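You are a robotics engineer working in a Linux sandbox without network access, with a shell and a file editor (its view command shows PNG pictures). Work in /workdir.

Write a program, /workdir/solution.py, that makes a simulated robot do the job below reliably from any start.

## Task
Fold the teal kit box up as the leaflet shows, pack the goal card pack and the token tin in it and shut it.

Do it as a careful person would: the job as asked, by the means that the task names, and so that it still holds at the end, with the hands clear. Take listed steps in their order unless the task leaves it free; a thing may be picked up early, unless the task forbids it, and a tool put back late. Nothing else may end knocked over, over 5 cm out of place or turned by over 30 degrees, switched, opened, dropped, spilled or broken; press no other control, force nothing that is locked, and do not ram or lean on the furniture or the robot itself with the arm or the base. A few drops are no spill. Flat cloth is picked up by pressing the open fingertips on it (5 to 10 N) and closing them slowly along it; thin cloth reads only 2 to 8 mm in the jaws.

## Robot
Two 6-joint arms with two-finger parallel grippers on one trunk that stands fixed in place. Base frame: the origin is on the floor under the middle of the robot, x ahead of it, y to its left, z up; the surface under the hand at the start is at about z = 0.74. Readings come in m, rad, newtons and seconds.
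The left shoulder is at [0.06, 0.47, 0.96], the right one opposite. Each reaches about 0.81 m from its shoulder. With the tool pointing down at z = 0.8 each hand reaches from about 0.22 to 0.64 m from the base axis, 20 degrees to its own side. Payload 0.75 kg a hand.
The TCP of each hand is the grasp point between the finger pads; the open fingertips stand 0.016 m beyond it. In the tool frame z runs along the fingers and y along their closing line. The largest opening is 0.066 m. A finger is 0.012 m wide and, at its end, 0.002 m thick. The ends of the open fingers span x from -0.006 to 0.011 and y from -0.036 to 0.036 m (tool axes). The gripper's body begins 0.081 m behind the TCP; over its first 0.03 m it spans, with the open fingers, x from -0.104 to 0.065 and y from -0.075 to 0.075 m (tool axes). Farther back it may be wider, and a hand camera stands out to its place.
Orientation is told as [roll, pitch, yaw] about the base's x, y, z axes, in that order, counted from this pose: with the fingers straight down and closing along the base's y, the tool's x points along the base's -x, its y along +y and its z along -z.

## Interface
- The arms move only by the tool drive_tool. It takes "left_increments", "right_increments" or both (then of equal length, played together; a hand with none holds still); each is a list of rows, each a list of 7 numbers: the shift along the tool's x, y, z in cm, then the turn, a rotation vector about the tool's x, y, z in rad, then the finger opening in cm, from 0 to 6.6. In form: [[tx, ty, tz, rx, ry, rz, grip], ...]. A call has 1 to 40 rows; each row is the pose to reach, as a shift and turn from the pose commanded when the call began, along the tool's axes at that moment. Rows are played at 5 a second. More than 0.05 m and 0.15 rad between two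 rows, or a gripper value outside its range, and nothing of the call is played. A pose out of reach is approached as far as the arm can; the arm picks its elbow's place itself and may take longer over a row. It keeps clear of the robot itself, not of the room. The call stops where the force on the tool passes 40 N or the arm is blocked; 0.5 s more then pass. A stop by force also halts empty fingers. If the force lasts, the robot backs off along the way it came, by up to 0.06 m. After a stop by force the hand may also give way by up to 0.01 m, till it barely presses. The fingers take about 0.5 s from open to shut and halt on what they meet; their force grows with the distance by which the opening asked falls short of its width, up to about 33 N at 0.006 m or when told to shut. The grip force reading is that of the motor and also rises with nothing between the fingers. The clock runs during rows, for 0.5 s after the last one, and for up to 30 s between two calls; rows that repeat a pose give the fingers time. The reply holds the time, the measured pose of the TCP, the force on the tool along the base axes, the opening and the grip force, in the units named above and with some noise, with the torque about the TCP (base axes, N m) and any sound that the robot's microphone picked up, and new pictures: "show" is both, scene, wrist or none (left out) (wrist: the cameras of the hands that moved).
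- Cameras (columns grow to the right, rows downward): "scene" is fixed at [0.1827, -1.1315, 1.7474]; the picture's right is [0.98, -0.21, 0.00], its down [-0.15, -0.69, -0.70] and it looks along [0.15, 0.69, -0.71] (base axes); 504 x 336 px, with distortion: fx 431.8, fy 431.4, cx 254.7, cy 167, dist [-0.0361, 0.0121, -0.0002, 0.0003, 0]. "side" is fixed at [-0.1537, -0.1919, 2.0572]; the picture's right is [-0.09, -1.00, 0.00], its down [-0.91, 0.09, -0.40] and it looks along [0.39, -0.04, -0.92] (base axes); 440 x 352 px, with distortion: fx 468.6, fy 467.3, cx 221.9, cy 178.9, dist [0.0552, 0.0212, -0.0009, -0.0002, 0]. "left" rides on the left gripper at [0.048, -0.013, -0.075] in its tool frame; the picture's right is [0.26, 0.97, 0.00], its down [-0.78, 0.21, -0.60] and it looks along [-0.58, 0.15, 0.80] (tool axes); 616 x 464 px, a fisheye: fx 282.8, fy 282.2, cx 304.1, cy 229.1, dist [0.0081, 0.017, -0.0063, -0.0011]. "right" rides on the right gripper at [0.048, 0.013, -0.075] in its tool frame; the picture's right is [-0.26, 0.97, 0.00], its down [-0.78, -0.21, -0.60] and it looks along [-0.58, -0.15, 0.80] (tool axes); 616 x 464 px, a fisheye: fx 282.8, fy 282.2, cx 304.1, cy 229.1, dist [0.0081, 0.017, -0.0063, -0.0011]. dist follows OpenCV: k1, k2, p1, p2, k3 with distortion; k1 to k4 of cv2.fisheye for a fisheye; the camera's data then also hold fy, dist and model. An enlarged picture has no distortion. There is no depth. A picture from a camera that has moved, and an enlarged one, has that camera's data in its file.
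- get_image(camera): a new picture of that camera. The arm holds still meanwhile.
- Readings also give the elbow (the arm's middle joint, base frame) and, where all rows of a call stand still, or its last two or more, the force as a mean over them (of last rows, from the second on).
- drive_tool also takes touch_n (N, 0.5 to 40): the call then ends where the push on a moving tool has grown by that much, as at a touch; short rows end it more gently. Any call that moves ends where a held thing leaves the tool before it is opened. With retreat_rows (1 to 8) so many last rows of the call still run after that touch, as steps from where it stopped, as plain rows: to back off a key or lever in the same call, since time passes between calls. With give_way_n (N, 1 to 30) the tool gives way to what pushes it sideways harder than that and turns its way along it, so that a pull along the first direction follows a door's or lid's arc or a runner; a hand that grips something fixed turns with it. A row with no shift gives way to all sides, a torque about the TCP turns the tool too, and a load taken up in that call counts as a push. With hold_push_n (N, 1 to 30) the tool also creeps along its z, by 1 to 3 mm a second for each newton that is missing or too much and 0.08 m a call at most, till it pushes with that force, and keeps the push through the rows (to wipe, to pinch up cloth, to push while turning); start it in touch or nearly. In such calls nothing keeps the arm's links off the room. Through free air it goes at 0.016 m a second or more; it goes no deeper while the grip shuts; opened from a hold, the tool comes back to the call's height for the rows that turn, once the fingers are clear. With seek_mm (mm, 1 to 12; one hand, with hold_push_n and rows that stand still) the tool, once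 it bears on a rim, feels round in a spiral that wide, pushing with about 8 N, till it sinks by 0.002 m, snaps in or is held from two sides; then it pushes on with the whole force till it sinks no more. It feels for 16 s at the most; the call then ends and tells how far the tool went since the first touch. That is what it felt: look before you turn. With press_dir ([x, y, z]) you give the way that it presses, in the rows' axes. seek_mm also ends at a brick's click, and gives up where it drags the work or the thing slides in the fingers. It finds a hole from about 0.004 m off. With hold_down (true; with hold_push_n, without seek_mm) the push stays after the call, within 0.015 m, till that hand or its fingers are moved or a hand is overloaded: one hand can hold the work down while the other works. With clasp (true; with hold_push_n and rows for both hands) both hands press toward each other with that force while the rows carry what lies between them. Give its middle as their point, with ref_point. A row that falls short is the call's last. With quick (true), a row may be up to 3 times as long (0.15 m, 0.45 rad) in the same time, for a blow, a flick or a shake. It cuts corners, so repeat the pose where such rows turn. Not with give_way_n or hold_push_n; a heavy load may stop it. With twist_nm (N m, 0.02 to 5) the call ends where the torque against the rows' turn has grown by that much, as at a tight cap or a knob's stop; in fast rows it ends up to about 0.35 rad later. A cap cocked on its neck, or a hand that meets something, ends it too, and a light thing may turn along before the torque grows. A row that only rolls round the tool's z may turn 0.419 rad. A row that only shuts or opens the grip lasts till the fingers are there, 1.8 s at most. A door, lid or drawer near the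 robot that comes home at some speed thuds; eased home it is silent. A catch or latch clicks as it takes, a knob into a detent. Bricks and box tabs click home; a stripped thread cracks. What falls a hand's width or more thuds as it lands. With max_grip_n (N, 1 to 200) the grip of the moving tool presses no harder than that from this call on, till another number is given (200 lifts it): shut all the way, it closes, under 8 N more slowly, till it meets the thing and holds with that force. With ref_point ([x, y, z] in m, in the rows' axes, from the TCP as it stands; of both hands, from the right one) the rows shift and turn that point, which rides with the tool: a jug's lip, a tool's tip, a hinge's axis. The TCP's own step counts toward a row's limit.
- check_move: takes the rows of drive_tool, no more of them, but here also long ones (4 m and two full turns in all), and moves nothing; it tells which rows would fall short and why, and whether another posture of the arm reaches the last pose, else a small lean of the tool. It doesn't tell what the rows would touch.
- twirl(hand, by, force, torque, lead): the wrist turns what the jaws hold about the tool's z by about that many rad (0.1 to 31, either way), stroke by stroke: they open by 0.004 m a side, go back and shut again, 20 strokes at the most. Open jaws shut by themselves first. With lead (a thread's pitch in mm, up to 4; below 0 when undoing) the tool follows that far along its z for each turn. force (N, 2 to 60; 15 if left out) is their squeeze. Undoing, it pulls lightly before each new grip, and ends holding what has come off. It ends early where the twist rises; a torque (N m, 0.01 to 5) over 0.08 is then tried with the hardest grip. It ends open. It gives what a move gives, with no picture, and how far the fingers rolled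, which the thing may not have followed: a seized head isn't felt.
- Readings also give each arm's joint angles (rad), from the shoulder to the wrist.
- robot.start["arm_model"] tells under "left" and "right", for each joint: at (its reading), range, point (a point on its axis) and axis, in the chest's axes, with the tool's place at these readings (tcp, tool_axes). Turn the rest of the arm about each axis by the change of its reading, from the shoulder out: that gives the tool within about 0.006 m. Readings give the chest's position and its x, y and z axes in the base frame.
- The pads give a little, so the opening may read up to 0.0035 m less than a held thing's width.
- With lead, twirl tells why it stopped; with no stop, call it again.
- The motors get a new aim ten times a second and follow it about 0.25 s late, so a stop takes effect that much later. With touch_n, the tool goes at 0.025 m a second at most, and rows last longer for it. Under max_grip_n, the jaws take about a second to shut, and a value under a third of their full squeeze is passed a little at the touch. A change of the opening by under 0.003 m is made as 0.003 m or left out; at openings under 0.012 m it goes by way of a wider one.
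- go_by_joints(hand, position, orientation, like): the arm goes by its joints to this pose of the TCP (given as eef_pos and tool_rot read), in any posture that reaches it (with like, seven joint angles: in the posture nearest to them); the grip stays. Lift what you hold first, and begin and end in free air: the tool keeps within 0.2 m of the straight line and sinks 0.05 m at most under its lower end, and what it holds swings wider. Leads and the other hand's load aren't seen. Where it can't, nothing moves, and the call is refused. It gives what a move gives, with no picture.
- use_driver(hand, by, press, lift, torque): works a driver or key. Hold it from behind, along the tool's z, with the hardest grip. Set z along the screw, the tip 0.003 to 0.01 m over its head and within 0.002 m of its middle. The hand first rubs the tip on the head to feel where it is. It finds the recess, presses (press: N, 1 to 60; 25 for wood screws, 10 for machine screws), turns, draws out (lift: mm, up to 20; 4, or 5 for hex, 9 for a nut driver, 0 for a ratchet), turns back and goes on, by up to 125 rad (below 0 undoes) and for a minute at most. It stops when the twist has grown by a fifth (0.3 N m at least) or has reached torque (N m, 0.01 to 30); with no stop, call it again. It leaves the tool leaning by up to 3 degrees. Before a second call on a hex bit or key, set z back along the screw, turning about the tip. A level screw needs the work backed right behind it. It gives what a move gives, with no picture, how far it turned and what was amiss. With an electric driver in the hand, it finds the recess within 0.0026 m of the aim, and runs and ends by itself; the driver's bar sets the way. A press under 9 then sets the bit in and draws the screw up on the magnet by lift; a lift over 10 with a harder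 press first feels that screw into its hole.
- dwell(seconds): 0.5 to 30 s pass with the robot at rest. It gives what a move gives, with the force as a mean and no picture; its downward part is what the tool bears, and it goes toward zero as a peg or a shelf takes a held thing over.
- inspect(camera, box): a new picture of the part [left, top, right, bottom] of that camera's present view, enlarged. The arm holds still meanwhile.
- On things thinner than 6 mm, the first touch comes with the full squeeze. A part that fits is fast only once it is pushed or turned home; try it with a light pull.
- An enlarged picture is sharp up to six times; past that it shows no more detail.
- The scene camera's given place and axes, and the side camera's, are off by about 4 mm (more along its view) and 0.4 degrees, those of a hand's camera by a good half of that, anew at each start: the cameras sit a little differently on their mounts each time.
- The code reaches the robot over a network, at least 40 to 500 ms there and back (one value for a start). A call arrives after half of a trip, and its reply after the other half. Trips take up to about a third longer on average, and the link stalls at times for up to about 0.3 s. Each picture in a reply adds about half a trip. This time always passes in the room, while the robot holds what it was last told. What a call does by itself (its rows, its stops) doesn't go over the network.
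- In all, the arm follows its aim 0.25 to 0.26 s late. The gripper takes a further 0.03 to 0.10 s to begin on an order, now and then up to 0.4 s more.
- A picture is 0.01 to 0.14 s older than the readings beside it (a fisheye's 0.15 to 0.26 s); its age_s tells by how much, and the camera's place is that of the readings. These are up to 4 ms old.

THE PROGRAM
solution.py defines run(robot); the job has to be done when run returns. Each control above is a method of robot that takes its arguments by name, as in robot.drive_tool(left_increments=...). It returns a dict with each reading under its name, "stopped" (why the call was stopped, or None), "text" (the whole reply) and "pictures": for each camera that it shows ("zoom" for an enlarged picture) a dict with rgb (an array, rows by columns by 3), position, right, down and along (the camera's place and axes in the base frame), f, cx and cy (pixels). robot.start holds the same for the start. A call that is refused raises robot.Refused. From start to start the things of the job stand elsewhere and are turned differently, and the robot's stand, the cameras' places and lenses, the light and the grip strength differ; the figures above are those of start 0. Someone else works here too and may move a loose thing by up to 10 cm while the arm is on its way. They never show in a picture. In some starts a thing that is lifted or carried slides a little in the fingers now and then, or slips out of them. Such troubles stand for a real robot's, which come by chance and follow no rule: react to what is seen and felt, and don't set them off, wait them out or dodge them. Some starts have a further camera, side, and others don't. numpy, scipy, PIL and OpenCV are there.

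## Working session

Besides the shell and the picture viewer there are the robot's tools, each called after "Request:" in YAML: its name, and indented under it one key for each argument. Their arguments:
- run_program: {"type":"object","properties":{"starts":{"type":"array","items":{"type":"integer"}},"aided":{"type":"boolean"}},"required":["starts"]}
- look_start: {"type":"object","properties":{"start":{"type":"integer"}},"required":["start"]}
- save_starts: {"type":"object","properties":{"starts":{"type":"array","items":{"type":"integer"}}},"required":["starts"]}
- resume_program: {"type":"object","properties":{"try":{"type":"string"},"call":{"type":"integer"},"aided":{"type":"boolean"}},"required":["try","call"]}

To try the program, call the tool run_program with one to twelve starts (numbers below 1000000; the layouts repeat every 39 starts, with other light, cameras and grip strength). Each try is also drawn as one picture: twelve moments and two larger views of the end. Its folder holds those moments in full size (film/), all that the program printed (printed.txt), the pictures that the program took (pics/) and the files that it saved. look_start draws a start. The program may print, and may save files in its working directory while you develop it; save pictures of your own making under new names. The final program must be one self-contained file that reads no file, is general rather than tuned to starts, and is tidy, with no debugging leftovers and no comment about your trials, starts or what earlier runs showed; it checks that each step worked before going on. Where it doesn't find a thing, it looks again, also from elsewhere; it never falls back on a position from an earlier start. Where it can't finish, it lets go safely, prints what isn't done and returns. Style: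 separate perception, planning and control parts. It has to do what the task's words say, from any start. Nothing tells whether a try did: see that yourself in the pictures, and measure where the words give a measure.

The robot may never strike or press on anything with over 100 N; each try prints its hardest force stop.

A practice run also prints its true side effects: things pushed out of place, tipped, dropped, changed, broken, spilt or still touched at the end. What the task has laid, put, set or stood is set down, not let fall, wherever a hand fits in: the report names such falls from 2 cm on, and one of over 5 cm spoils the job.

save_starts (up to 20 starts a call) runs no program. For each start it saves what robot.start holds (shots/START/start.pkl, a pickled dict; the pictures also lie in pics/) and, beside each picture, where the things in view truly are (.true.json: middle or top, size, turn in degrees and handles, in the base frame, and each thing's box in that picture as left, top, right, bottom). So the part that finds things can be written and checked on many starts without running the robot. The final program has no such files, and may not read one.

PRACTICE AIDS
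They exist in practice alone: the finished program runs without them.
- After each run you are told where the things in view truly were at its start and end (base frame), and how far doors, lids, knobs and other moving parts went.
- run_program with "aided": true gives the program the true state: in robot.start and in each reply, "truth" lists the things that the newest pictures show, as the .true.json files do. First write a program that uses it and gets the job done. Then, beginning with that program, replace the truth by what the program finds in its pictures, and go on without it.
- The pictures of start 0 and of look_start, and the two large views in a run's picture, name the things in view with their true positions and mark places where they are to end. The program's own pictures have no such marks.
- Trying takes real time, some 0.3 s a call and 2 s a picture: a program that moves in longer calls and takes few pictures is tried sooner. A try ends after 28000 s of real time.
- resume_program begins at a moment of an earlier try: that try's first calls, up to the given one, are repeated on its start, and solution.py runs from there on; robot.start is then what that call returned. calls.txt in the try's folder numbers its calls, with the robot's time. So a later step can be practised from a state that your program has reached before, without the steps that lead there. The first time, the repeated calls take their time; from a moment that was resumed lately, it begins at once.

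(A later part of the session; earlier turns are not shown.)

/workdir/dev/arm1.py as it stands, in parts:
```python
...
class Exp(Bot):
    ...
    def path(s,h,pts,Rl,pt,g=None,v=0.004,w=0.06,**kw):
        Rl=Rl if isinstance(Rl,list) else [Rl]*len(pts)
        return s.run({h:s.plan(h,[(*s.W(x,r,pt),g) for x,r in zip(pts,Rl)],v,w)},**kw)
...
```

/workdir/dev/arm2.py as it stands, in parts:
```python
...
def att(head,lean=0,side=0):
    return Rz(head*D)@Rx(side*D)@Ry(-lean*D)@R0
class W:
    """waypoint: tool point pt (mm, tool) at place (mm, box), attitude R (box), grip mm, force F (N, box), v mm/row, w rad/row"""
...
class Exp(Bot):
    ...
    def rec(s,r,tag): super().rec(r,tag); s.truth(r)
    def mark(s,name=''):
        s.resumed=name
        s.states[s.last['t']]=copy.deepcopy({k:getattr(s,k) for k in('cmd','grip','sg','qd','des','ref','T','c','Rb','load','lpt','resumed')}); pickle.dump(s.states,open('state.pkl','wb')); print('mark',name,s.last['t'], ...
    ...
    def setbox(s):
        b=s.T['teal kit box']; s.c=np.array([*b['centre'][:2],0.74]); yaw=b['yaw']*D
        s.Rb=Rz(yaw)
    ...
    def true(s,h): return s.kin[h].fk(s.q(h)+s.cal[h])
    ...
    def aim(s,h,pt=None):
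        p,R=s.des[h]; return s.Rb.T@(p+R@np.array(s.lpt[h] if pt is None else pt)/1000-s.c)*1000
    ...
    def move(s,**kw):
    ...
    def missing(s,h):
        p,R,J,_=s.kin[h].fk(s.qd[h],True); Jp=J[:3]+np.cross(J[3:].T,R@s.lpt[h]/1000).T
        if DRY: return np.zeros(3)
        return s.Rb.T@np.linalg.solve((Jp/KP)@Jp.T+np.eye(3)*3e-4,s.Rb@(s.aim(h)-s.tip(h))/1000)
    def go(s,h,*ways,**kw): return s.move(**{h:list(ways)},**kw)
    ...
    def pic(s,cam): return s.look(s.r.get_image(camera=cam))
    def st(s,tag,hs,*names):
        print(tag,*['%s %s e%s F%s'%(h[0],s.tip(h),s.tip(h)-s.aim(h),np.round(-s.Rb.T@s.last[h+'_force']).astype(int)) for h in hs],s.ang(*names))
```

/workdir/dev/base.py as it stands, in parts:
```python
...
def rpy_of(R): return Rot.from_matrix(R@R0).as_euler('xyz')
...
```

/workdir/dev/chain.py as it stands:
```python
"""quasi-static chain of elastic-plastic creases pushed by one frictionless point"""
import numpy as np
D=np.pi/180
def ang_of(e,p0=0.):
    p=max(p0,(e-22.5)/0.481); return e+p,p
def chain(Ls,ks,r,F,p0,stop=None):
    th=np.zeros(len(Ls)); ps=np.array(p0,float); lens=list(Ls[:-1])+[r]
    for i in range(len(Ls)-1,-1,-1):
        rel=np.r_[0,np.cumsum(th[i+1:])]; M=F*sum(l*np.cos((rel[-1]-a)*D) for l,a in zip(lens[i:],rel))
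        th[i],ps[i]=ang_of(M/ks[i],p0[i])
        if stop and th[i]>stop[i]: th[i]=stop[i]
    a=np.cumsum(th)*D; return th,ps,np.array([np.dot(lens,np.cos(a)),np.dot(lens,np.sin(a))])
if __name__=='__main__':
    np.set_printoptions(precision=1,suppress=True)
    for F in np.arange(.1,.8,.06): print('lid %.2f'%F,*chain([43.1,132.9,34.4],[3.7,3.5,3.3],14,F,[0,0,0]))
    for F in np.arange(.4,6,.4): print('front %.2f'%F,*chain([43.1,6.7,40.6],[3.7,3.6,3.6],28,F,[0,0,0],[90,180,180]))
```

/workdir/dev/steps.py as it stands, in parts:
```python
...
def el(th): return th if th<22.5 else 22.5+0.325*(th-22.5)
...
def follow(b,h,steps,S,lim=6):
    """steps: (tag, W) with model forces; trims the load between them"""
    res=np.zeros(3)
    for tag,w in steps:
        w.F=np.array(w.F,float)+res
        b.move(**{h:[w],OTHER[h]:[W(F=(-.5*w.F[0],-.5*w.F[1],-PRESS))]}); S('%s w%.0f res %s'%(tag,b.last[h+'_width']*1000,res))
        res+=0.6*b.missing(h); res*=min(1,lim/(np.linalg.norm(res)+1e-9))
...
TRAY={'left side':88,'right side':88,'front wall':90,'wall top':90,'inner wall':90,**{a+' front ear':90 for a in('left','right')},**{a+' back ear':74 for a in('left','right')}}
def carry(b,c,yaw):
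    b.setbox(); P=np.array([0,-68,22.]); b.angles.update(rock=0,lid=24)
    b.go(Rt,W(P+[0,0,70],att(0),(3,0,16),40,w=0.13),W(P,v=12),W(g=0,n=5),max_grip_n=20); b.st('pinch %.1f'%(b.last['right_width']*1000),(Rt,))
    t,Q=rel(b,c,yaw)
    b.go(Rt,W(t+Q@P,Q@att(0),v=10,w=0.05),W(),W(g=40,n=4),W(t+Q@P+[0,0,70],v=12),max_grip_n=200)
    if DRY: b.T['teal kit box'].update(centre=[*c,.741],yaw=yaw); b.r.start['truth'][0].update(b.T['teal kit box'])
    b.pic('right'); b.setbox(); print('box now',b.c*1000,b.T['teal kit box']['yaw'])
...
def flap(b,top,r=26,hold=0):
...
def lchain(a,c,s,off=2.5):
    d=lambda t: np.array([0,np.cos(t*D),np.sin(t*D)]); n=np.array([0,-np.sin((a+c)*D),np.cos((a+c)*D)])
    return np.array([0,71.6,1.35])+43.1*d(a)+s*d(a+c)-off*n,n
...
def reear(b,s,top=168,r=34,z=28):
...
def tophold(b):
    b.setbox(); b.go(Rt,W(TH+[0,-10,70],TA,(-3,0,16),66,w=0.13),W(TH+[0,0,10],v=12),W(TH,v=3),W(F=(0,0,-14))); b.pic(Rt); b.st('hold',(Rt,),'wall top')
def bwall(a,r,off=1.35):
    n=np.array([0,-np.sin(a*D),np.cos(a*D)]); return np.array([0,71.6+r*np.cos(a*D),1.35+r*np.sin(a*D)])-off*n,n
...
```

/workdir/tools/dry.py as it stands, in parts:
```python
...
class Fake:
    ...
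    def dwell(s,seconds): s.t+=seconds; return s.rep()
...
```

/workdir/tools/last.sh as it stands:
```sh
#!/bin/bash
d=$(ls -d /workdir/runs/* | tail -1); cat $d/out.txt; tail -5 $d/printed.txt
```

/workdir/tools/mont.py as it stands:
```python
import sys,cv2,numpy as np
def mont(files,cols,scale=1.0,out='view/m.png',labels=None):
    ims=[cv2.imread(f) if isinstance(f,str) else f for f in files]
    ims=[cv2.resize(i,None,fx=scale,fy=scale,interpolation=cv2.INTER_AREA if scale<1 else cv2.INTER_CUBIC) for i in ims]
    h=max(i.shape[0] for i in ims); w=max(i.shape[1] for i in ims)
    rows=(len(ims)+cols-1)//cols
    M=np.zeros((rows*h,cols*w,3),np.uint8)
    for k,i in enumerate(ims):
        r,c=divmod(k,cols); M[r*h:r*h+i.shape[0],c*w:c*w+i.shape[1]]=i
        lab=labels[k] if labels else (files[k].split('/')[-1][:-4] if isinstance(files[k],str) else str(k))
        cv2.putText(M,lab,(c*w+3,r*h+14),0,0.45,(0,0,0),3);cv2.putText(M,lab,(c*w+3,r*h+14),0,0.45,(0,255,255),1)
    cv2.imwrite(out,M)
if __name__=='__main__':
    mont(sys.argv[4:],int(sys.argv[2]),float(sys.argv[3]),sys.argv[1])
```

View /workdir/view/m.png

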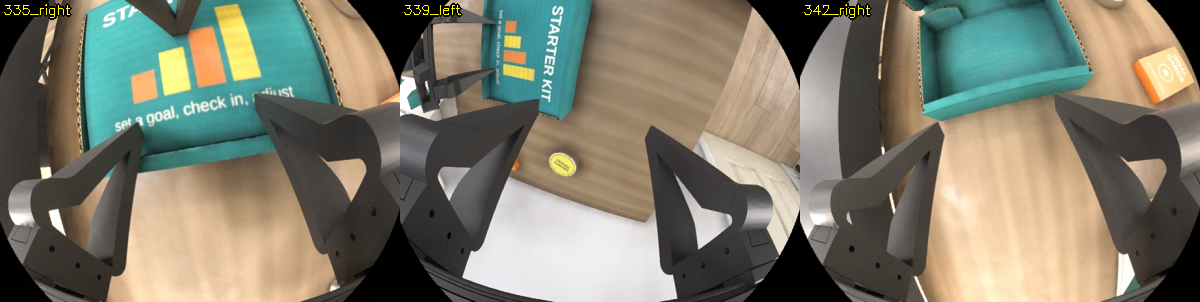

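```bash
cd /workdir; grep -n " 564.7 " runs/043_start0/calls.txt; cp runs/043_start0/state.pkl dev/; cat > solution.py <<'E'
import sys; sys.path.insert(0,'/workdir/dev')
from steps import *
def run(robot):
    sys.stdout=open('out.txt','w',buffering=1); b=Exp(robot); b.angles={'lid':90,'back wall':90,**TRAY,'left lid wing':90,'right lid wing':90,'lid flap':93}
    S=lambda t: b.st(t,(Rt,),*LN,'wall top')
    b.go(L,W(F=(0,0,0)),W(b.aim(L)+[0,15,20],v=4),W(b.aim(L)+[0,90,120])); b.go(Rt,W(F=(0,0,-10))); S('left off')
    for i in range(6): b.rec(b.r.dwell(seconds=30),'w'); b.go(Rt,W()); S('held')
    b.go(Rt,W(F=(0,0,0)),W((0,-50,52),v=2)); S('rising'); b.go(Rt,W((0,-50,60),v=2)); S('rising'); b.go(Rt,W((0,-120,100),v=8)); S('free')
    for i in range(3): b.rec(b.r.dwell(seconds=15),'w'); b.go(Rt,W()); S('later')
E
W=0.01 python3 tools/dry.py 0 p; grep CLEAR /tmp/dry/out.txt
```

```text
277:277 564.7 s drive_tool
dry ok 23 calls 806 s
```

Request:
resume_program:
  try: "043_start0"
  call: 277
  aided: true

```text
start 0: the program ran to its end; ended at 812 s after 23 calls; force stops 0; side effects: none; picture: runs/044_start0/film.png
truly, at the start (base frame, m): teal kit box middle [0.326, -0.105, 0.741], turned -3.0 degrees; goal card pack middle [0.554, -0.119, 0.749], turned -78.0 degrees; teal kit box inside top [0.326, -0.103, 0.743], turned -3.0 degrees; token tin middle [0.527, 0.025, 0.749], turned -111.0 degrees; teal kit box inner wall middle [0.319, -0.247, 0.741], turned to 0.0 degrees (shut 90.0, open 0.0); teal kit box wall top middle [0.32, -0.223, 0.741], turned to -0.0 degrees (shut 90.0, open 0.0); teal kit box front wall middle [0.321, -0.198, 0.741], turned to -0.0 degrees (shut 90.0, open 0.0); teal kit box right front ear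 middle [0.426, -0.206, 0.741], turned to -0.0 degrees (shut 90.0, open 0.0); teal kit box lid middle [0.336, 0.076, 0.741], turned to 0.0 degrees (shut 90.0, open 0.0); teal kit box back wall middle [0.331, -0.012, 0.741], turned to -0.0 degrees (shut 90.0, open 0.0); teal kit box left front ear middle [0.216, -0.194, 0.741], turned to -0.0 degrees (shut 90.0, open 0.0); teal kit box right lid wing middle [0.432, 0.074, 0.741], turned to 0.0 degrees (shut 90.0, open 0.0); box leaflet middle [0.529, -0.475, 0.873], turned -90.0 degrees; teal kit box right back ear middle [0.436, -0.018, 0.741], turned to 0.0 degrees (shut 90.0, open 0.0); teal kit box lid flap middle [0.34, 0.159, 0.741], turned to 0.0 degrees (shut 90.0, open 0.0); teal kit box left lid wing middle [0.241, 0.084, 0.741], turned to 0.0 degrees (shut 90.0, open 0.0)
truly, at the end (base frame, m): teal kit box middle [0.339, -0.047, 0.741], turned 0.0 degrees; goal card pack middle [0.554, -0.119, 0.749], turned -78.0 degrees; teal kit box inside top [0.339, -0.046, 0.743], turned 0.0 degrees; token tin middle [0.527, 0.025, 0.749], turned -111.0 degrees; teal kit box wall top middle [0.339, -0.116, 0.786], turned to 72.9 degrees (shut 90.0, open 0.0); teal kit box lid flap middle [0.34, -0.004, 0.897], turned to 90.8 degrees (shut 90.0, open 0.0); teal kit box lid middle [0.34, 0.032, 0.839], turned to 55.9 degrees (shut 90.0, open 0.0); teal kit box front wall middle [0.339, -0.119, 0.763], turned to 89.6 degrees (shut 90.0, open 0.0); teal kit box inner wall middle [0.339, -0.112, 0.765], turned to 105.7 degrees (shut 90.0, open 0.0); teal kit box right lid wing middle [0.42, 0.015, 0.837], turned to 86.8 degrees (shut 90.0, open 0.0); teal kit box left lid wing middle [0.261, 0.016, 0.837], turned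 to 93.3 degrees (shut 90.0, open 0.0); teal kit box left side middle [0.255, -0.047, 0.763], turned to 89.8 degrees (shut 90.0, open 0.0); teal kit box back wall middle [0.34, 0.038, 0.758], turned to 51.0 degrees (shut 90.0, open 0.0); teal kit box right side middle [0.424, -0.048, 0.763], turned to 89.8 degrees (shut 90.0, open 0.0); teal kit box right back ear middle [0.4, 0.021, 0.763], turned to 88.8 degrees (shut 90.0, open 0.0); teal kit box left back ear middle [0.28, 0.022, 0.763], turned to 88.7 degrees (shut 90.0, open 0.0)
truly, parts that move: teal kit box inner wall turns from 90 (shut) to 0 (open) degrees: 0 at the start, 0 to 105.7 on the way, 105.7 at the end; teal kit box wall top turns from 90 (shut) to 0 (open) degrees: -0 at the start, -0 to 73 on the way, 72.9 at the end; teal kit box front wall turns from 90 (shut) to 0 (open) degrees: -0 at the start, -0 to 90.6 on the way, 89.6 at the end; teal kit box right front ear turns from 90 (shut) to 0 (open) degrees: -0 at the start, -0 to -0 on the way, -0 at the end; teal kit box lid turns from 90 (shut) to 0 (open) degrees: 0 at the start, 0 to 93.8 on the way, 55.9 at the end; teal kit box back wall turns from 90 (shut) to 0 (open) degrees: -0 at the start, -0 to 91.2 on the way, 51 at the end; teal kit box left front ear turns from 90 (shut) to 0 (open) degrees: -0 at the start, -0 to -0 on the way, -0 at the end; teal kit box right lid wing turns from 90 (shut) to 0 (open) degrees: 0 at the start, 0 to 87.5 on the way, 86.8 at the end
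```

```bash
cd /workdir; tools/last.sh | sed 's/ F\[[^]]*\]//g' | cut -c1-220; ls start0/pics; python3 - <<'E'
import json
print(json.load(open('/workdir/shots/0/pics/000_scene.true.json'))['things'][0])
E
ls view | head -60
```

```text
resume 564.7 564.7
left off r [ -1.8 -53.3  39.7] e[-1.8 -3.3 -7.3] l=93.7 bw=89.1 llw=93.3 rlw=87.5 lf=90.9 wt=73.0 box -2 -5 1 y0 t0
held r [ -1.3 -53.6  39. ] e[-1.3 -3.6 -8. ] l=93.8 bw=89.1 llw=93.3 rlw=87.5 lf=90.4 wt=72.9 box -2 -5 1 y0 t0
held r [ -1.3 -53.6  39. ] e[-1.3 -3.6 -8. ] l=93.8 bw=89.1 llw=93.3 rlw=87.5 lf=89.7 wt=72.9 box -2 -5 1 y0 t0
held r [ -1.3 -53.6  39. ] e[-1.3 -3.6 -8. ] l=93.8 bw=89.1 llw=93.3 rlw=87.5 lf=89.2 wt=72.9 box -2 -5 1 y0 t0
held r [ -1.3 -53.6  39. ] e[-1.3 -3.6 -8. ] l=93.8 bw=89.1 llw=93.3 rlw=87.5 lf=88.7 wt=72.9 box -2 -5 1 y0 t0
held r [ -1.3 -53.6  39. ] e[-1.3 -3.6 -8. ] l=93.8 bw=89.1 llw=93.3 rlw=87.5 lf=88.3 wt=72.9 box -2 -5 1 y0 t0
held r [ -1.3 -53.6  39. ] e[-1.3 -3.6 -8. ] l=93.8 bw=89.1 llw=93.3 rlw=87.5 lf=88.0 wt=72.9 box -2 -5 1 y0 t0
rising r [  1.  -48.7  53.9] e[1.  1.3 1.9] l=89.0 bw=86.7 llw=93.3 rlw=87.5 lf=89.3 wt=72.9 box -2 -5 1 y0 t0
rising r [  0.9 -49.   61.5] e[0.9 1.  1.5] l=85.9 bw=86.3 llw=93.3 rlw=87.5 lf=90.5 wt=72.9 box -2 -5 1 y0 t0
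free r [  -1.7 -119.9  100.4] e[-1.7  0.1  0.4] l=55.9 bw=51.0 llw=93.3 rlw=86.8 lf=90.8 wt=72.9 box -2 -5 1 y0 t0
later r [  -2.9 -120.8  101.1] e[-2.9 -0.8  1.1] l=55.9 bw=51.0 llw=93.3 rlw=86.8 lf=90.8 wt=72.9 box -2 -5 1 y0 t0
later r [  -2.7 -120.5  102.7] e[-2.7 -0.5  2.7] l=55.9 bw=51.0 llw=93.3 rlw=86.8 lf=90.8 wt=72.9 box -2 -5 1 y0 t0
later r [  -2.5 -120.4  103.5] e[-2.5 -0.4  3.5] l=55.9 bw=51.0 llw=93.3 rlw=86.8 lf=90.8 wt=72.9 box -2 -5 1 y0 t0
000_left.json
000_left.png
000_right.json
000_right.png
000_scene.json
000_scene.png
000_side.json
000_side.png
{'name': 'teal kit box', 'centre': [0.326, -0.105, 0.741], 'size': [0.168, 0.143, 0.003], 'yaw': -3.0, 'tilt': 0, 'foot_top_z': [0.74, 0.743], 'box': [206, 144, 261, 179]}
m.png
m2.png
m31.png
m32.png
m34.png
m35.png
m36.png
```

```bash
cd /workdir; cp runs/040_start0/state.pkl dev/; grep "^mark" runs/040_start0/out.txt; cat >> dev/steps.py <<'E'
def backup(b,s=100,r=33):
    S=lambda t: b.st(t,(L,Rt),'lid','back wall','lid flap'); b.setbox(); P=(-3,0,16); A=att(-90,49); b.angles.update(rock=0,lid=22)
    b.go(L,W((0,200,150)),W((0,310,130),A,P,0,w=0.12),W((0,290,35),v=15),W((0,215,20),v=8)); S('under')
    b.go(L,*[W(lchain(a,c,s)[0],v=8) for a,c in((0,24),(3,37),(5,50),(7,58))]); S('lid up')
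    b.angles.update({'lid':58,'back wall':7})
    b.go(L,W(lchain(7,58,60)[0],v=8),W(lchain(7,58,30)[0],F=(0,-2,0),v=6),W((0,116,10),F=(0,-3,0),v=4)); S('foot')
    way=lambda a,r,f=1: W(bwall(a,r,6-a/18)[0],F=f*bwall(a,r)[1]*3.4*el(a)/r+[0,-1.5*f*(a<40),0],v=4)
    b.angles.update({'lid':40,'back wall':50})
    follow(b,L,[(str(a),way(a,q)) for a,q in((22,38),(34,35),(50,r),(70,r),(90,r),(93,r))],S,5)
    b.go(L,way(80,r,.6),way(60,r,.2),way(40,r,0),W((0,150,35))); b.angles.update({'back wall':48,'lid':30}); b.pic('left'); S('free')
def shut1(b,s=45):
    S=lambda t: b.st(t,(L,Rt),*LN); b.setbox()
    way=lambda a,c: W(lchain(a,c,s,1.35)[0],att(-90,49-max(0,a+c-110)*.4),(-3,0,16),0,F=3.4*max(c-33,0)/s*lchain(a,c,s)[1],v=5)
    b.angles.update({'back wall':90,'lid':60})
    for k in(((40,30),(48,33),(60,38)),((75,44),),((85,50),),((90,56),),((90,63),)): b.go(L,*[way(*x) for x in k]); S(str(k[-1]))
    b.pic(Rt)
def tuck(b,s=45):
    S=lambda t: b.st(t,(L,Rt),*LN); A=att(-90,-25)
    way=lambda c,f: W(lchain(88,c,s,1.35)[0],F=f,v=2)
    b.move(left=[W(F=(0,0,-3.5))],right=[W(F=(0,0,0))]); b.go(Rt,W((0,-80,56),v=6),W((0,-92,76),A,v=8)); S('ready'); b.pic(Rt)
    for v,z,f in((-76,73,.5),(-66,63,2),(-56,53,3.5)):
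        b.move(right=[W((0,v,z),F=(0,f,0),v=3)],left=[W(F=(0,-f*.6,-3.5))]); S('push %d'%v)
    b.pic(Rt)
    b.move(left=[way(72,(0,-2,-6))],right=[W()]); S('72')
    b.move(left=[way(78,(0,-2,-9))],right=[W((0,-59,52),v=2)]); S('78')
    b.move(left=[way(82,(0,-1,-11))],right=[W((0,-64,52),F=(0,1,0),v=2)]); S('82'); b.pic(Rt)
    b.move(left=[W(F=(0,0,-11))],right=[W((0,-75,55),F=(0,0,0),v=4),W((0,-75,85),v=8),W((0,-45,85),v=8)]); S('out'); b.mark('t1')
    b.go(Rt,W((0,-45,46),v=4),W(F=(0,0,-10))); S('press')
    b.go(L,W(F=(0,0,0)),W(b.aim(L)+[0,10,25],v=4),W(b.aim(L)+[0,90,120])); S('left off')
    b.go(Rt,W(F=(0,0,0)),W((0,-45,60),v=2),W((0,-120,100),v=8)); b.pic(Rt); S('free')
    for i in range(3): b.rec(b.r.dwell(seconds=15),'w'); b.go(Rt,W()); S('later')
    b.pic(L)
E
cat > solution.py <<'E'
import sys; sys.path.insert(0,'/workdir/dev')
from steps import *
def run(robot):
    sys.stdout=open('out.txt','w',buffering=1); b=Exp(robot); b.angles={'lid':24,**TRAY,'left lid wing':90,'right lid wing':90}
    flap(b,115); b.angles['lid flap']=62; carry(b,(0.33,-0.04),0)
    tophold(b); reear(b,1,150); reear(b,-1,150); backup(b); b.mark('b1'); shut1(b); b.mark('s1'); tuck(b)
E
W=0.01 python3 tools/dry.py 0 w2; grep CLEAR /tmp/dry/out.txt; t=$(grep "^mark w2" runs/040_start0/out.txt | cut -d' ' -f3); grep " $t " runs/040_start0/calls.txt
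```

```text
mark w1 404.9 wall 46
mark w2 434.7 wall 73
mark w4 475.3 wall 105
mark b1 496.4 wall 124
dry ok 76 calls 605 s
   CLEAR 510.2 {'l-lid': 6, 'l-lid flap': 0} 
   CLEAR 517.2 {'l-lid flap': 12} 
   CLEAR 518.5 {'l-lid': 10, 'l-lid flap': 7} 
   CLEAR 519.8 {'l-lid': 10, 'l-lid flap': 6} 
   CLEAR 520.5 {'l-lid': 10, 'l-lid flap': 7} 
206 434.7 s drive_tool
```

Request:
resume_program:
  try: "040_start0"
  call: 206
  aided: true

```text
start 0: the program ran to its end; ended at 615 s after 76 calls; force stops 0; side effects: kit box flap is still touched; picture: runs/045_start0/film.png
truly, at the start (base frame, m): teal kit box middle [0.326, -0.105, 0.741], turned -3.0 degrees; goal card pack middle [0.554, -0.119, 0.749], turned -78.0 degrees; teal kit box inside top [0.326, -0.103, 0.743], turned -3.0 degrees; token tin middle [0.527, 0.025, 0.749], turned -111.0 degrees; teal kit box inner wall middle [0.319, -0.247, 0.741], turned to 0.0 degrees (shut 90.0, open 0.0); teal kit box wall top middle [0.32, -0.223, 0.741], turned to -0.0 degrees (shut 90.0, open 0.0); teal kit box front wall middle [0.321, -0.198, 0.741], turned to -0.0 degrees (shut 90.0, open 0.0); teal kit box right front ear middle [0.426, -0.206, 0.741], turned to -0.0 degrees (shut 90.0, open 0.0); teal kit box lid middle [0.336, 0.076, 0.741], turned to 0.0 degrees (shut 90.0, open 0.0); teal kit box back wall middle [0.331, -0.012, 0.741], turned to -0.0 degrees (shut 90.0, open 0.0); teal kit box left front ear middle [0.216, -0.194, 0.741], turned to -0.0 degrees (shut 90.0, open 0.0); teal kit box right lid wing middle [0.432, 0.074, 0.741], turned to 0.0 degrees (shut 90.0, open 0.0); box leaflet middle [0.529, -0.475, 0.873], turned -90.0 degrees; teal kit box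 right back ear middle [0.436, -0.018, 0.741], turned to 0.0 degrees (shut 90.0, open 0.0); teal kit box lid flap middle [0.34, 0.159, 0.741], turned to 0.0 degrees (shut 90.0, open 0.0); teal kit box left lid wing middle [0.241, 0.084, 0.741], turned to 0.0 degrees (shut 90.0, open 0.0)
truly, at the end (base frame, m): teal kit box middle [0.336, -0.081, 0.741], turned -1.0 degrees; goal card pack middle [0.554, -0.119, 0.749], turned -78.0 degrees; teal kit box inside top [0.336, -0.079, 0.743], turned -1.0 degrees; token tin middle [0.527, 0.025, 0.749], turned -111.0 degrees; teal kit box lid flap middle [0.334, -0.145, 0.839], turned to -0.9 degrees (shut 90.0, open 0.0); teal kit box wall top middle [0.334, -0.15, 0.786], turned to 73.7 degrees (shut 90.0, open 0.0); teal kit box front wall middle [0.334, -0.153, 0.763], turned to 89.6 degrees (shut 90.0, open 0.0); teal kit box lid middle [0.336, -0.068, 0.808], turned to 74.2 degrees (shut 90.0, open 0.0); teal kit box left lid wing middle [0.258, -0.074, 0.794], turned to 93.2 degrees (shut 90.0, open 0.0); teal kit box right lid wing middle [0.417, -0.078, 0.794], turned to 86.8 degrees (shut 90.0, open 0.0); teal kit box left side middle [0.252, -0.079, 0.763], turned to 88.9 degrees (shut 90.0, open 0.0); teal kit box right side middle [0.421, -0.083, 0.763], turned to 88.9 degrees (shut 90.0, open 0.0); teal kit box back wall middle [0.338, -0.008, 0.763], turned to 84.5 degrees (shut 90.0, open 0.0); teal kit box right back ear middle [0.398, -0.014, 0.763], turned to 89.1 degrees (shut 90.0, open 0.0); box leaflet middle [0.53, -0.478, 0.873], turned -90.0 degrees
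truly, parts that move: teal kit box inner wall turns from 90 (shut) to 0 (open) degrees: 0 at the start, 0 to 105.6 on the way, 105 at the end; teal kit box wall top turns from 90 (shut) to 0 (open) degrees: -0 at the start, -0 to 80.9 on the way, 73.7 at the end; teal kit box front wall turns from 90 (shut) to 0 (open) degrees: -0 at the start, -0 to 90.6 on the way, 89.6 at the end; teal kit box right front ear turns from 90 (shut) to 0 (open) degrees: -0 at the start, -0 to 89.6 on the way, 89.6 at the end; teal kit box lid turns from 90 (shut) to 0 (open) degrees: 0 at the start, 0 to 90.8 on the way, 74.2 at the end; teal kit box back wall turns from 90 (shut) to 0 (open) degrees: -0 at the start, -1.4 to 90.7 on the way, 84.5 at the end; teal kit box left front ear turns from 90 (shut) to 0 (open) degrees: -0 at the start, -0 to 90.4 on the way, 90.4 at the end; teal kit box right lid wing turns from 90 (shut) to 0 (open) degrees: 0 at the start, 0 to 160.2 on the way, 86.8 at the end
```

```bash
cd /workdir; tools/last.sh | sed 's/ F\[[^]]*\]//g; s/ llw=[^ ]* rlw=[^ ]*//; s/ w0 res \[[^]]*\]//' | sed -n '/^hold/,$p' | grep -v -E "^(down|100|top)" | cut -c1-190; python3 tools/mont.py view/m.png 3 0.62 $(ls runs/045_start0/pics/*.png | tail -6)
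```

```text
hold r [  2.3 -68.7  45.7] e[ 2.3  0.3 -0.3] wt=73.4 box 0 0 2 y0 t0
145 l [64.6 44.  29.5] e[4.2 0.8 1.5] r [  2.2 -68.9  45.5] e[ 2.2  0.1 -0.5] rbe=166.2 rs=88.6 box 0 0 2 y0 t0
150 l [66.2 42.  28.6] e[3.6 0.8 0.6] r [  2.2 -68.9  45.5] e[ 2.2  0.1 -0.5] rbe=170.6 rs=88.3 box 0 0 2 y0 t0
free l [ 50.8  73.8 118.5] e[ 0.3 -0.3  0.5] r [  2.2 -68.9  45.5] e[ 2.2  0.1 -0.5] rbe=90.8 rs=88.3 box 0 0 2 y0 t0
145 l [-66.6  40.6  28.2] e[-6.2 -2.6  0.2] r [  2.2 -68.9  45.5] e[ 2.2  0.1 -0.5] lbe=170.7 ls=88.6 box 0 0 2 y0 t0
150 l [-68.6  38.7  27.7] e[-5.9 -2.6 -0.3] r [  2.2 -68.9  45.5] e[ 2.2  0.1 -0.5] lbe=172.0 ls=88.5 box 0 0 2 y0 t0
free l [-48.7  73.8 117.2] e[ 1.8 -0.3 -0.8] r [  2.  -69.   45.4] e[ 2.  -0.  -0.6] lbe=92.6 ls=88.5 box 0 0 2 y0 t0
under l [ -0.5 214.9  19.9] e[-0.5 -0.1 -0.1] r [  2.  -69.   45.4] e[ 2.  -0.  -0.6] l=25.6 bw=-0.1 lf=61.5 box 0 0 2 y0 t0
lid up l [  0.3 159.   95.8] e[ 0.3  0.1 -0.4] r [  2.  -69.   45.4] e[ 2.  -0.  -0.6] l=56.6 bw=7.5 lf=61.5 box 1 0 2 y0 t0
foot l [  0.7 117.3   9.5] e[ 0.7  1.3 -0.5] r [  2.1 -70.4  44.7] e[ 2.1 -1.4 -1.3] l=51.5 bw=8.4 lf=78.5 box 1 0 2 y0 t0
22 l [  3.4 114.6   9.3] e[ 3.4  6.  -1.9] r [  2.8 -71.3  43.7] e[ 2.8 -2.3 -2.3] l=48.6 bw=12.4 lf=78.5? box 2 -1 2 y-1 t0
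34 l [  5.  109.7  15.2] e[ 5.   6.8 -2.4] r [  3.2 -72.9  43.7] e[ 3.2 -3.9 -2.3] l=41.8 bw=22.8 lf=78.5? box 3 -3 1 y-1 t0
50 l [ 6.6 91.  36.1] e[ 6.6 -4.3 11.5] r [  4.5 -74.3  43.9] e[ 4.5 -5.3 -2.1] l=26.3 bw=58.3 lf=78.5? box 4 -5 1 y-1 t0
70 l [ 6.6 81.9 40.8] e[ 6.6 -3.   9.1] r [  4.4 -74.4  43.8] e[ 4.4 -5.4 -2.2] l=27.2 bw=71.9 lf=78.5? box 4 -5 1 y-1 t0
90 l [-8.5 69.3 30.5] e[-8.5 -3.3 -3.8] r [  4.9 -74.1  44.1] e[ 4.9 -5.1 -1.9] l=29.9 bw=90.6 lf=62.0 box 4 -5 1 y-1 t0
93 l [-7.7 68.7 30.8] e[-7.7 -2.1 -3.5] r [  4.9 -74.1  44.1] e[ 4.9 -5.1 -1.9] l=29.9 bw=90.6 lf=62.0 box 4 -5 1 y-1 t0
free l [ -0.7 149.8  34.6] e[-0.7 -0.2 -0.4] r [  4.9 -74.1  44.1] e[ 4.9 -5.1 -1.9] l=33.5 bw=38.0 lf=61.9 box 4 -5 1 y-1 t0
mark b1 529.5 wall 86
(60, 38) l [-0.1 86.7 82.9] e[-0.1 -1.5 -0.6] r [  2.2 -68.9  44.3] e[ 5.1 -4.8 -1.7] l=38.4 bw=61.5 lf=61.9 box 0 1 1 y-1 t0
(75, 44) l [-0.7 62.4 81.6] e[-0.7  0.3 -1.4] r [  1.5 -68.3  44.3] e[ 4.4 -4.3 -1.7] l=44.0 bw=75.7 lf=61.9 box 0 1 1 y-1 t0
(85, 50) l [-0.6 45.  75.9] e[-0.6  0.5 -1.2] r [  1.5 -68.3  44.3] e[ 4.4 -4.3 -1.7] l=49.1 bw=85.8 lf=61.9 box 0 1 1 y-1 t0
(90, 56) l [-0.9 35.  69.7] e[-0.9 -0.1 -1. ] r [  2.1 -67.8  44.8] e[ 5.  -3.7 -1.2] l=55.5 bw=90.6 lf=61.9 box 0 1 1 y-1 t0
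(90, 63) l [-0.5 32.4 65.7] e[-0.5  0.3 -0.3] r [  2.1 -67.8  44.8] e[ 5.  -3.7 -1.2] l=62.6 bw=90.6 lf=62.0 box 0 1 1 y-1 t0
mark s1 539.2 wall 98
ready l [-0.4 32.8 63.7] e[-0.4  0.7 -2.4] r [  1.6 -91.4  77.6] e[1.6 0.6 1.6] l=65.5 bw=90.6 lf=59.3 box 1 2 1 y-1 t0
push -76 l [-0.4 32.8 63.7] e[-0.4  0.7 -2.4] r [  1.7 -76.5  73.6] e[ 1.7 -0.5  0.6] l=66.1 bw=90.6 lf=72.4 box 1 2 1 y-1 t0
push -66 l [-1.1 32.8 62.1] e[-1.1  0.6 -4. ] r [ -0.2 -63.7  64.6] e[-0.2  2.3  1.6] l=73.9 bw=89.2 lf=82.9 box 0 8 1 y-2 t0
push -56 l [ 1.1 34.  62.6] e[ 1.1  1.9 -3.5] r [  1.2 -55.1  60. ] e[1.2 0.9 7. ] l=79.3 bw=85.3 lf=80.6 box 2 15 1 y-2 t0
72 l [ 2.2 33.4 63.6] e[2.2 2.1 2.5] r [  2.7 -55.2  59.7] e[2.7 0.8 6.7] l=79.2 bw=85.4 lf=80.6 box 3 15 1 y-2 t0
78 l [ 2.  29.9 63.8] e[2.  0.2 7.2] r [  4. -58.  60.] e[4. 1. 8.] l=73.6 bw=90.6 lf=85.8 box 3 15 1 y-2 t0
82 l [ 1.  28.3 54.3] e[ 1.  -0.7  0.8] r [  0.5 -62.   55.7] e[0.5 2.  3.7] l=86.2 bw=89.6 lf=36.2 box 3 15 1 y-2 t0
out l [ 1.1 27.9 54. ] e[ 1.1 -1.2  0.4] r [ -0.3 -44.8  85.4] e[-0.3  0.2  0.4] l=86.2 bw=90.0 lf=31.8 box 3 15 1 y-2 t0
mark t1 554.2 wall 122
press l [ 1.5 28.4 51.3] e[ 1.5 -0.6 -2.3] r [ -1.7 -43.7  46. ] e[-1.7  1.3  0. ] l=90.4 bw=89.0 lf=-35.6 box 3 15 1 y-2 t0
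left off l [  1.6 118.7 175.1] e[ 1.6 -0.4  1.6] r [ -1.7 -44.2  45.4] e[-1.7  0.8 -0.6] l=90.8 bw=88.8 lf=-38.2 box 3 14 2 y-2 t0
free l [  0.3 119.6 175.3] e[0.3 0.6 1.7] r [  -0.5 -119.2  100.7] e[-0.5  0.8  0.7] l=75.8 bw=84.8 lf=-1.0 box 2 -35 1 y-1 t0
later l [ -0.9 120.5 176.2] e[-0.9  1.5  2.6] r [  -1.8 -120.   102.1] e[-1.8  0.   2.1] l=75.1 bw=84.7 lf=-1.0 box 2 -35 1 y-1 t0
later l [ -0.6 120.6 177.9] e[-0.6  1.6  4.3] r [  -1.6 -120.7  102.8] e[-1.6 -0.7  2.8] l=74.6 bw=84.6 lf=-1.0 box 2 -35 1 y-1 t0
later l [ -0.7 120.6 179.3] e[-0.7  1.6  5.7] r [  -1.6 -120.6  103.6] e[-1.6 -0.6  3.6] l=74.2 bw=84.5 lf=-0.9 box 2 -35 1 y-1 t0
```

View /workdir/view/m.png

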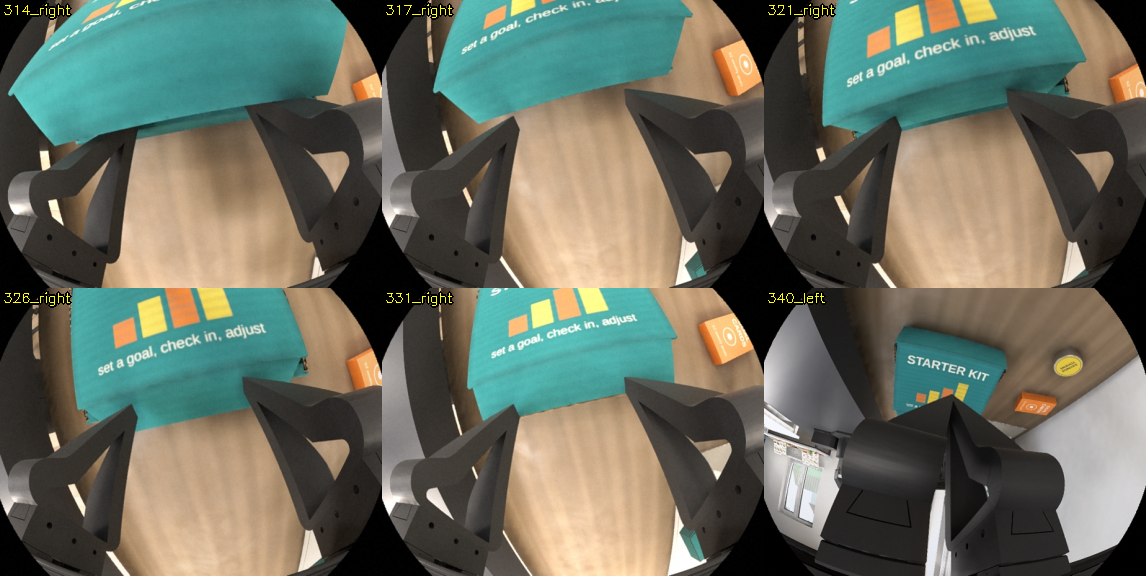

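```bash
cd /workdir; cp runs/045_start0/state.pkl dev/; cat >> dev/steps.py <<'E'
def span(c,F,gap=0,v=3):
    """left: lower finger behind the back wall, upper finger on the lid at angle c"""
    k=np.linspace(40,66,261); P=np.array([lchain(90,c,s,2.35)[0] for s in k]); dv=72.95+gap-P[:,1]; dz=np.sqrt(np.maximum(67**2-dv**2,0))
    i=np.argmin(np.abs(P[:,2]-dz-(24+(90-c)*.4))); return W(P[i],att(0,0,-np.arctan2(dz[i],dv[i])/D),(3,-34,16),66,F=F,v=v,w=0.06)
def shut2(b,s=58):
    S=lambda t: b.st(t,(L,Rt),*LN); b.setbox()
    way=lambda a,c,t: W(lchain(a,c,s,2.35)[0],att(0,0,-t),(3,-34,16),66,F=3.4*max(c-33,0)/s*lchain(a,c,s)[1],v=5)
    b.angles.update({'back wall':48,'lid':30}); b.go(L,W((0,175,80)),W((0,160,100),att(0,0,-48),(3,-34,16),66,w=0.12)); b.angles.update({'back wall':90,'lid':60})
    for k in(((35,28,48),(48,33,48),(60,38,46)),((75,44,42),(85,50,38)),((90,56,35),)): b.go(L,*[way(*x) for x in k]); S(str(k[-1]))
    b.go(L,span(62,(0,-1.5,-1.6))); S('span')
def both(b,ways,res,lim=4,gain=.7):
    for h,w in ways.items(): w.F=np.array(w.F,float)+res[h]
    b.move(**{h:[w] for h,w in ways.items()})
    for h in ways: res[h]=res[h]+gain*b.missing(h); res[h]*=min(1,lim/(np.linalg.norm(res[h])+1e-9))
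def tuck(b):
    res={L:np.zeros(3),Rt:np.zeros(3)}; S=lambda t: b.st(t+' res %s %s'%(res[L],res[Rt]),(L,Rt),*LN); A=att(-90,-25)
    b.move(left=[W(F=(0,0,-1.6))],right=[W(F=(0,0,0))]); b.go(Rt,W((0,-84,52),v=6),W((0,-95,70),A,v=8)); S('ready'); b.mark('r')
    for v,z,f in((-76,68,0),(-69,63,1.5),(-62,59,2.8),(-55,56,3.5),(-55,56,3.5)):
        both(b,{Rt:W((0,v,z),F=(0,f,0),v=3),L:span(62,(0,-f,-1.6))},res); S('push %d'%v)
    b.pic(Rt)
    for c,v,z,f,g in((67,-55,51,3.5,3),(72,-56,50,3.5,7),(77,-57,50,4,9),(81,-61,50,3,10)):
        both(b,{Rt:W((0,v,z),F=(0,f,g*.2),v=3),L:span(c,(0,-f,-g))},res); S('lid %d'%c)
    b.pic(Rt)
    b.move(left=[span(86,(0,0,-10))],right=[W((0,-75,53),F=(0,0,0),v=4)]); S('86'); b.go(Rt,W((0,-75,85),v=8),W((0,-45,85),v=8)); S('out'); b.mark('t1')
    b.go(Rt,W((0,-45,46),v=4),W(F=(0,0,-10))); S('press')
    b.go(L,W(F=(0,0,0)),W(b.aim(L)+[0,10,25],v=4),W(b.aim(L)+[0,90,120])); S('left off')
    b.go(Rt,W(F=(0,0,0)),W((0,-45,60),v=2),W((0,-45,100),v=8),W((0,-120,130))); b.pic(Rt); S('free')
    for i in range(3): b.rec(b.r.dwell(seconds=15),'w'); b.go(Rt,W()); S('later')
    b.pic(L)
E
cat > solution.py <<'E'
import sys; sys.path.insert(0,'/workdir/dev')
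from steps import *
def run(robot):
    sys.stdout=open('out.txt','w',buffering=1); b=Exp(robot); b.angles={'lid':24,**TRAY,'left lid wing':90,'right lid wing':90,'lid flap':62}
    shut2(b); b.mark('s1'); tuck(b)
E
W=0.01 python3 tools/dry.py 0 b1; grep CLEAR /tmp/dry/out.txt; grep " 529.5 " runs/045_start0/calls.txt; python3 -c "
import sys; sys.path.insert(0,'dev')
from steps import *
for c in (62,72,81,86): w=span(c,0); print(c,w.at,rpy_of(w.R)/D, w.at+w.R@[0,67,0])"
```

```text
dry ok 31 calls 617 s
252 529.5 s drive_tool
62 [ 0.  19.1 75. ] [-36.5   0.    0. ] [ 0.  73.  35.1]
72 [ 0.  15.3 65.2] [-30.6   0.    0. ] [ 0.  73.  31.1]
81 [ 0.  12.4 56.2] [-25.4   0.    0. ] [ 0.  72.9 27.5]
86 [ 0. 11. 51.] [-22.4   0.    0. ] [ 0.  72.9 25.5]
```

Request:
resume_program:
  try: "045_start0"
  call: 252
  aided: true

```text
start 0: the program ran to its end; ended at 621 s after 31 calls; force stops 0; side effects: none; picture: runs/046_start0/film.png
truly, at the start (base frame, m): teal kit box middle [0.326, -0.105, 0.741], turned -3.0 degrees; goal card pack middle [0.554, -0.119, 0.749], turned -78.0 degrees; teal kit box inside top [0.326, -0.103, 0.743], turned -3.0 degrees; token tin middle [0.527, 0.025, 0.749], turned -111.0 degrees; teal kit box inner wall middle [0.319, -0.247, 0.741], turned to 0.0 degrees (shut 90.0, open 0.0); teal kit box wall top middle [0.32, -0.223, 0.741], turned to -0.0 degrees (shut 90.0, open 0.0); teal kit box front wall middle [0.321, -0.198, 0.741], turned to -0.0 degrees (shut 90.0, open 0.0); teal kit box right front ear middle [0.426, -0.206, 0.741], turned to -0.0 degrees (shut 90.0, open 0.0); teal kit box lid middle [0.336, 0.076, 0.741], turned to 0.0 degrees (shut 90.0, open 0.0); teal kit box back wall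 middle [0.331, -0.012, 0.741], turned to -0.0 degrees (shut 90.0, open 0.0); teal kit box left front ear middle [0.216, -0.194, 0.741], turned to -0.0 degrees (shut 90.0, open 0.0); teal kit box right lid wing middle [0.432, 0.074, 0.741], turned to 0.0 degrees (shut 90.0, open 0.0); box leaflet middle [0.529, -0.475, 0.873], turned -90.0 degrees; teal kit box right back ear middle [0.436, -0.018, 0.741], turned to 0.0 degrees (shut 90.0, open 0.0); teal kit box lid flap middle [0.34, 0.159, 0.741], turned to 0.0 degrees (shut 90.0, open 0.0); teal kit box left lid wing middle [0.241, 0.084, 0.741], turned to 0.0 degrees (shut 90.0, open 0.0)
truly, at the end (base frame, m): teal kit box middle [0.333, -0.045, 0.741], turned -2.0 degrees; goal card pack middle [0.554, -0.119, 0.749], turned -78.0 degrees; teal kit box inside top [0.333, -0.044, 0.743], turned -2.0 degrees; token tin middle [0.527, 0.025, 0.749], turned -111.0 degrees; teal kit box wall top middle [0.331, -0.114, 0.786], turned to 73.2 degrees (shut 90.0, open 0.0); teal kit box front wall middle [0.331, -0.117, 0.763], turned to 89.6 degrees (shut 90.0, open 0.0); teal kit box inner wall middle [0.331, -0.11, 0.765], turned to 105.4 degrees (shut 90.0, open 0.0); teal kit box lid flap middle [0.331, -0.105, 0.761], turned to 84.3 degrees (shut 90.0, open 0.0); teal kit box left front ear middle [0.274, -0.112, 0.763], turned to 89.6 degrees (shut 90.0, open 0.0); teal kit box back wall middle [0.336, 0.027, 0.763], turned to 87.5 degrees (shut 90.0, open 0.0); teal kit box lid middle [0.334, -0.038, 0.781], turned to 95.4 degrees (shut 90.0, open 0.0); teal kit box right back ear middle [0.395, 0.021, 0.763], turned to 89.4 degrees (shut 90.0, open 0.0); teal kit box left back ear middle [0.276, 0.025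, 0.763], turned to 89.4 degrees (shut 90.0, open 0.0); teal kit box right side middle [0.417, -0.048, 0.763], turned to 89.7 degrees (shut 90.0, open 0.0); teal kit box right lid wing middle [0.414, -0.043, 0.765], turned to 87.5 degrees (shut 90.0, open 0.0); teal kit box left lid wing middle [0.255, -0.038, 0.765], turned to 93.3 degrees (shut 90.0, open 0.0)
truly, parts that move: teal kit box inner wall turns from 90 (shut) to 0 (open) degrees: 0 at the start, 0 to 105.6 on the way, 105.4 at the end; teal kit box wall top turns from 90 (shut) to 0 (open) degrees: -0 at the start, -0 to 74.7 on the way, 73.2 at the end; teal kit box front wall turns from 90 (shut) to 0 (open) degrees: -0 at the start, -0 to 90.6 on the way, 89.6 at the end; teal kit box right front ear turns from 90 (shut) to 0 (open) degrees: -0 at the start, -0 to -0 on the way, -0 at the end; teal kit box lid turns from 90 (shut) to 0 (open) degrees: 0 at the start, 0 to 95.4 on the way, 95.4 at the end; teal kit box back wall turns from 90 (shut) to 0 (open) degrees: -0 at the start, -1.4 to 90.8 on the way, 87.5 at the end; teal kit box left front ear turns from 90 (shut) to 0 (open) degrees: -0 at the start, -0 to 89.6 on the way, 89.6 at the end; teal kit box right lid wing turns from 90 (shut) to 0 (open) degrees: 0 at the start, 0 to 87.5 on the way, 87.5 at the end
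```

```bash
cd /workdir; tools/last.sh | sed 's/ F\[[^]]*\]//g; s/ llw=[^ ]* rlw=[^ ]*//; s/ [lr] \[[^]]*\]//g' | cut -c1-190; python3 tools/mont.py view/m.png 4 0.5 $(ls runs/046_start0/pics/*.png | tail -4)
```

```text
resume 529.5 529.5
(60, 38, 46) e[ 1.2 -1.   3. ] e[ 5.  -3.7 -1.2] l=39.1 bw=60.2 lf=61.9 box 0 1 1 y-1 t0
(85, 50, 38) e[-0.1 -0.8 -1.2] e[ 5.  -3.7 -1.2] l=49.5 bw=85.7 lf=61.9 box 0 1 1 y-1 t0
(90, 56, 35) e[ 0.6  0.2 -1.3] e[ 5.  -3.7 -1.2] l=56.1 bw=89.8 lf=61.9 box 0 1 1 y-1 t0
span e[ 0.4  1.  -1.1] e[ 5.6 -4.4 -1.7] l=60.1 bw=90.7 lf=61.9 box 0 1 1 y-1 t0
mark s1 543.0 wall 14
ready res [0. 0. 0.] [0. 0. 0.] e[ 2.9  0.8 -1.3] e[-0.4  1.8  1.7] l=60.1 bw=90.7 lf=61.9 box 2 0 1 y-2 t0
mark r 546.4 wall 19
push -76 res [-0.7  0.9  1. ] [0.2 0.8 0. ] e[ 2.1  0.3 -1.3] e[ 0.6 -2.8 -1. ] l=60.1 bw=90.6 lf=65.7 box 2 0 1 y-2 t0
push -69 res [-1.6  2.1  2. ] [-0.4  0.6  2. ] e[ 3.1 -0.2 -0.6] e[ 1.2 -2.1 -2.9] l=59.6 bw=90.6 lf=84.1 box 3 0 1 y-1 t0
push -62 res [-2.1  2.9  1.8] [-0.6 -0.1  1.8] e[ 2.7 -1.3  2.1] e[-0.   2.1  1.1] l=56.7 bw=90.6 lf=107.7 box 2 -4 1 y-2 t0
push -55 res [-2.1  3.2  1.3] [-0.5 -1.2  1. ] e[ 1.5 -2.7  2.6] e[-2.2  5.1  2.6] l=56.5 bw=90.6 lf=125.4 box 0 -5 1 y-2 t0
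push -55 res [-2.   3.3  1. ] [-0.5 -2.7  1.1] e[ 0.8 -2.5  1.9] e[-2.8  5.3  1.5] l=57.9 bw=89.8 lf=125.6 box 0 -5 1 y-2 t0
lid 67 res [-1.8  2.9 -0.7] [-0.8 -3.7  1.2] e[ 0.6 -1.4  4. ] e[-1.5  4.7  1.3] l=61.3 bw=89.2 lf=126.6 box 0 -5 1 y-2 t0
lid 72 res [-1.6  2.6  0.1] [-0.3 -3.4  2. ] e[-1.   1.7 -2.7] e[-2.4 -1.  -2. ] l=75.0 bw=85.8 lf=123.8 box -1 -4 1 y-2 t0
lid 77 res [-0.8  1.  -0.3] [-0.1 -2.7  3. ] e[-1.7  3.3 -1.9] e[-0.8 -2.9 -2.8] l=78.9 bw=85.9 lf=120.5 box -1 -3 1 y-2 t0
lid 81 res [-0.2 -0.1 -1.2] [-0.3 -1.6  3.7] e[-1.   1.1  0.5] e[ 0.6 -4.5 -5.3] l=79.0 bw=88.9 lf=118.1 box -1 -3 1 y-2 t0
86 res [-0.2 -0.1 -1.2] [-0.3 -1.6  3.7] e[-1.6  5.1 -8.1] e[-1.3  1.3 -0. ] l=94.0 bw=87.7 lf=85.7 box -2 1 1 y-2 t0
out res [-0.2 -0.1 -1.2] [-0.3 -1.6  3.7] e[-1.7  5.6 -9.4] e[-0.3  0.  -0.2] l=95.4 bw=87.5 lf=84.3 box -2 1 1 y-2 t0
mark t1 560.5 wall 43
press res [-0.2 -0.1 -1.2] [-0.3 -1.6  3.7] e[-1.4  5.4 -9. ] e[-4.8 -4.2 -7. ] l=95.4 bw=87.5 lf=84.3 box -2 1 1 y-2 t0
left off res [-0.2 -0.1 -1.2] [-0.3 -1.6  3.7] e[ 1.7 -0.4  0.8] e[-4.9 -4.7 -7.5] l=95.4 bw=87.5 lf=84.3 box -2 1 1 y-2 t0
free res [-0.2 -0.1 -1.2] [-0.3 -1.6  3.7] e[0.6 0.8 0.6] e[ 1.5  0.1 -0.5] l=95.4 bw=87.5 lf=84.3 box -2 1 1 y-2 t0
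later res [-0.2 -0.1 -1.2] [-0.3 -1.6  3.7] e[0.8 2.  2.5] e[ 0.1 -0.5  0.5] l=95.4 bw=87.5 lf=84.3 box -2 1 1 y-2 t0
later res [-0.2 -0.1 -1.2] [-0.3 -1.6  3.7] e[0.8 1.9 3.9] e[-0.3 -0.9  1.1] l=95.4 bw=87.5 lf=84.3 box -2 1 1 y-2 t0
later res [-0.2 -0.1 -1.2] [-0.3 -1.6  3.7] e[0.9 1.8 4.9] e[-0.1 -0.7  2. ] l=95.4 bw=87.5 lf=84.3 box -2 1 1 y-2 t0
```

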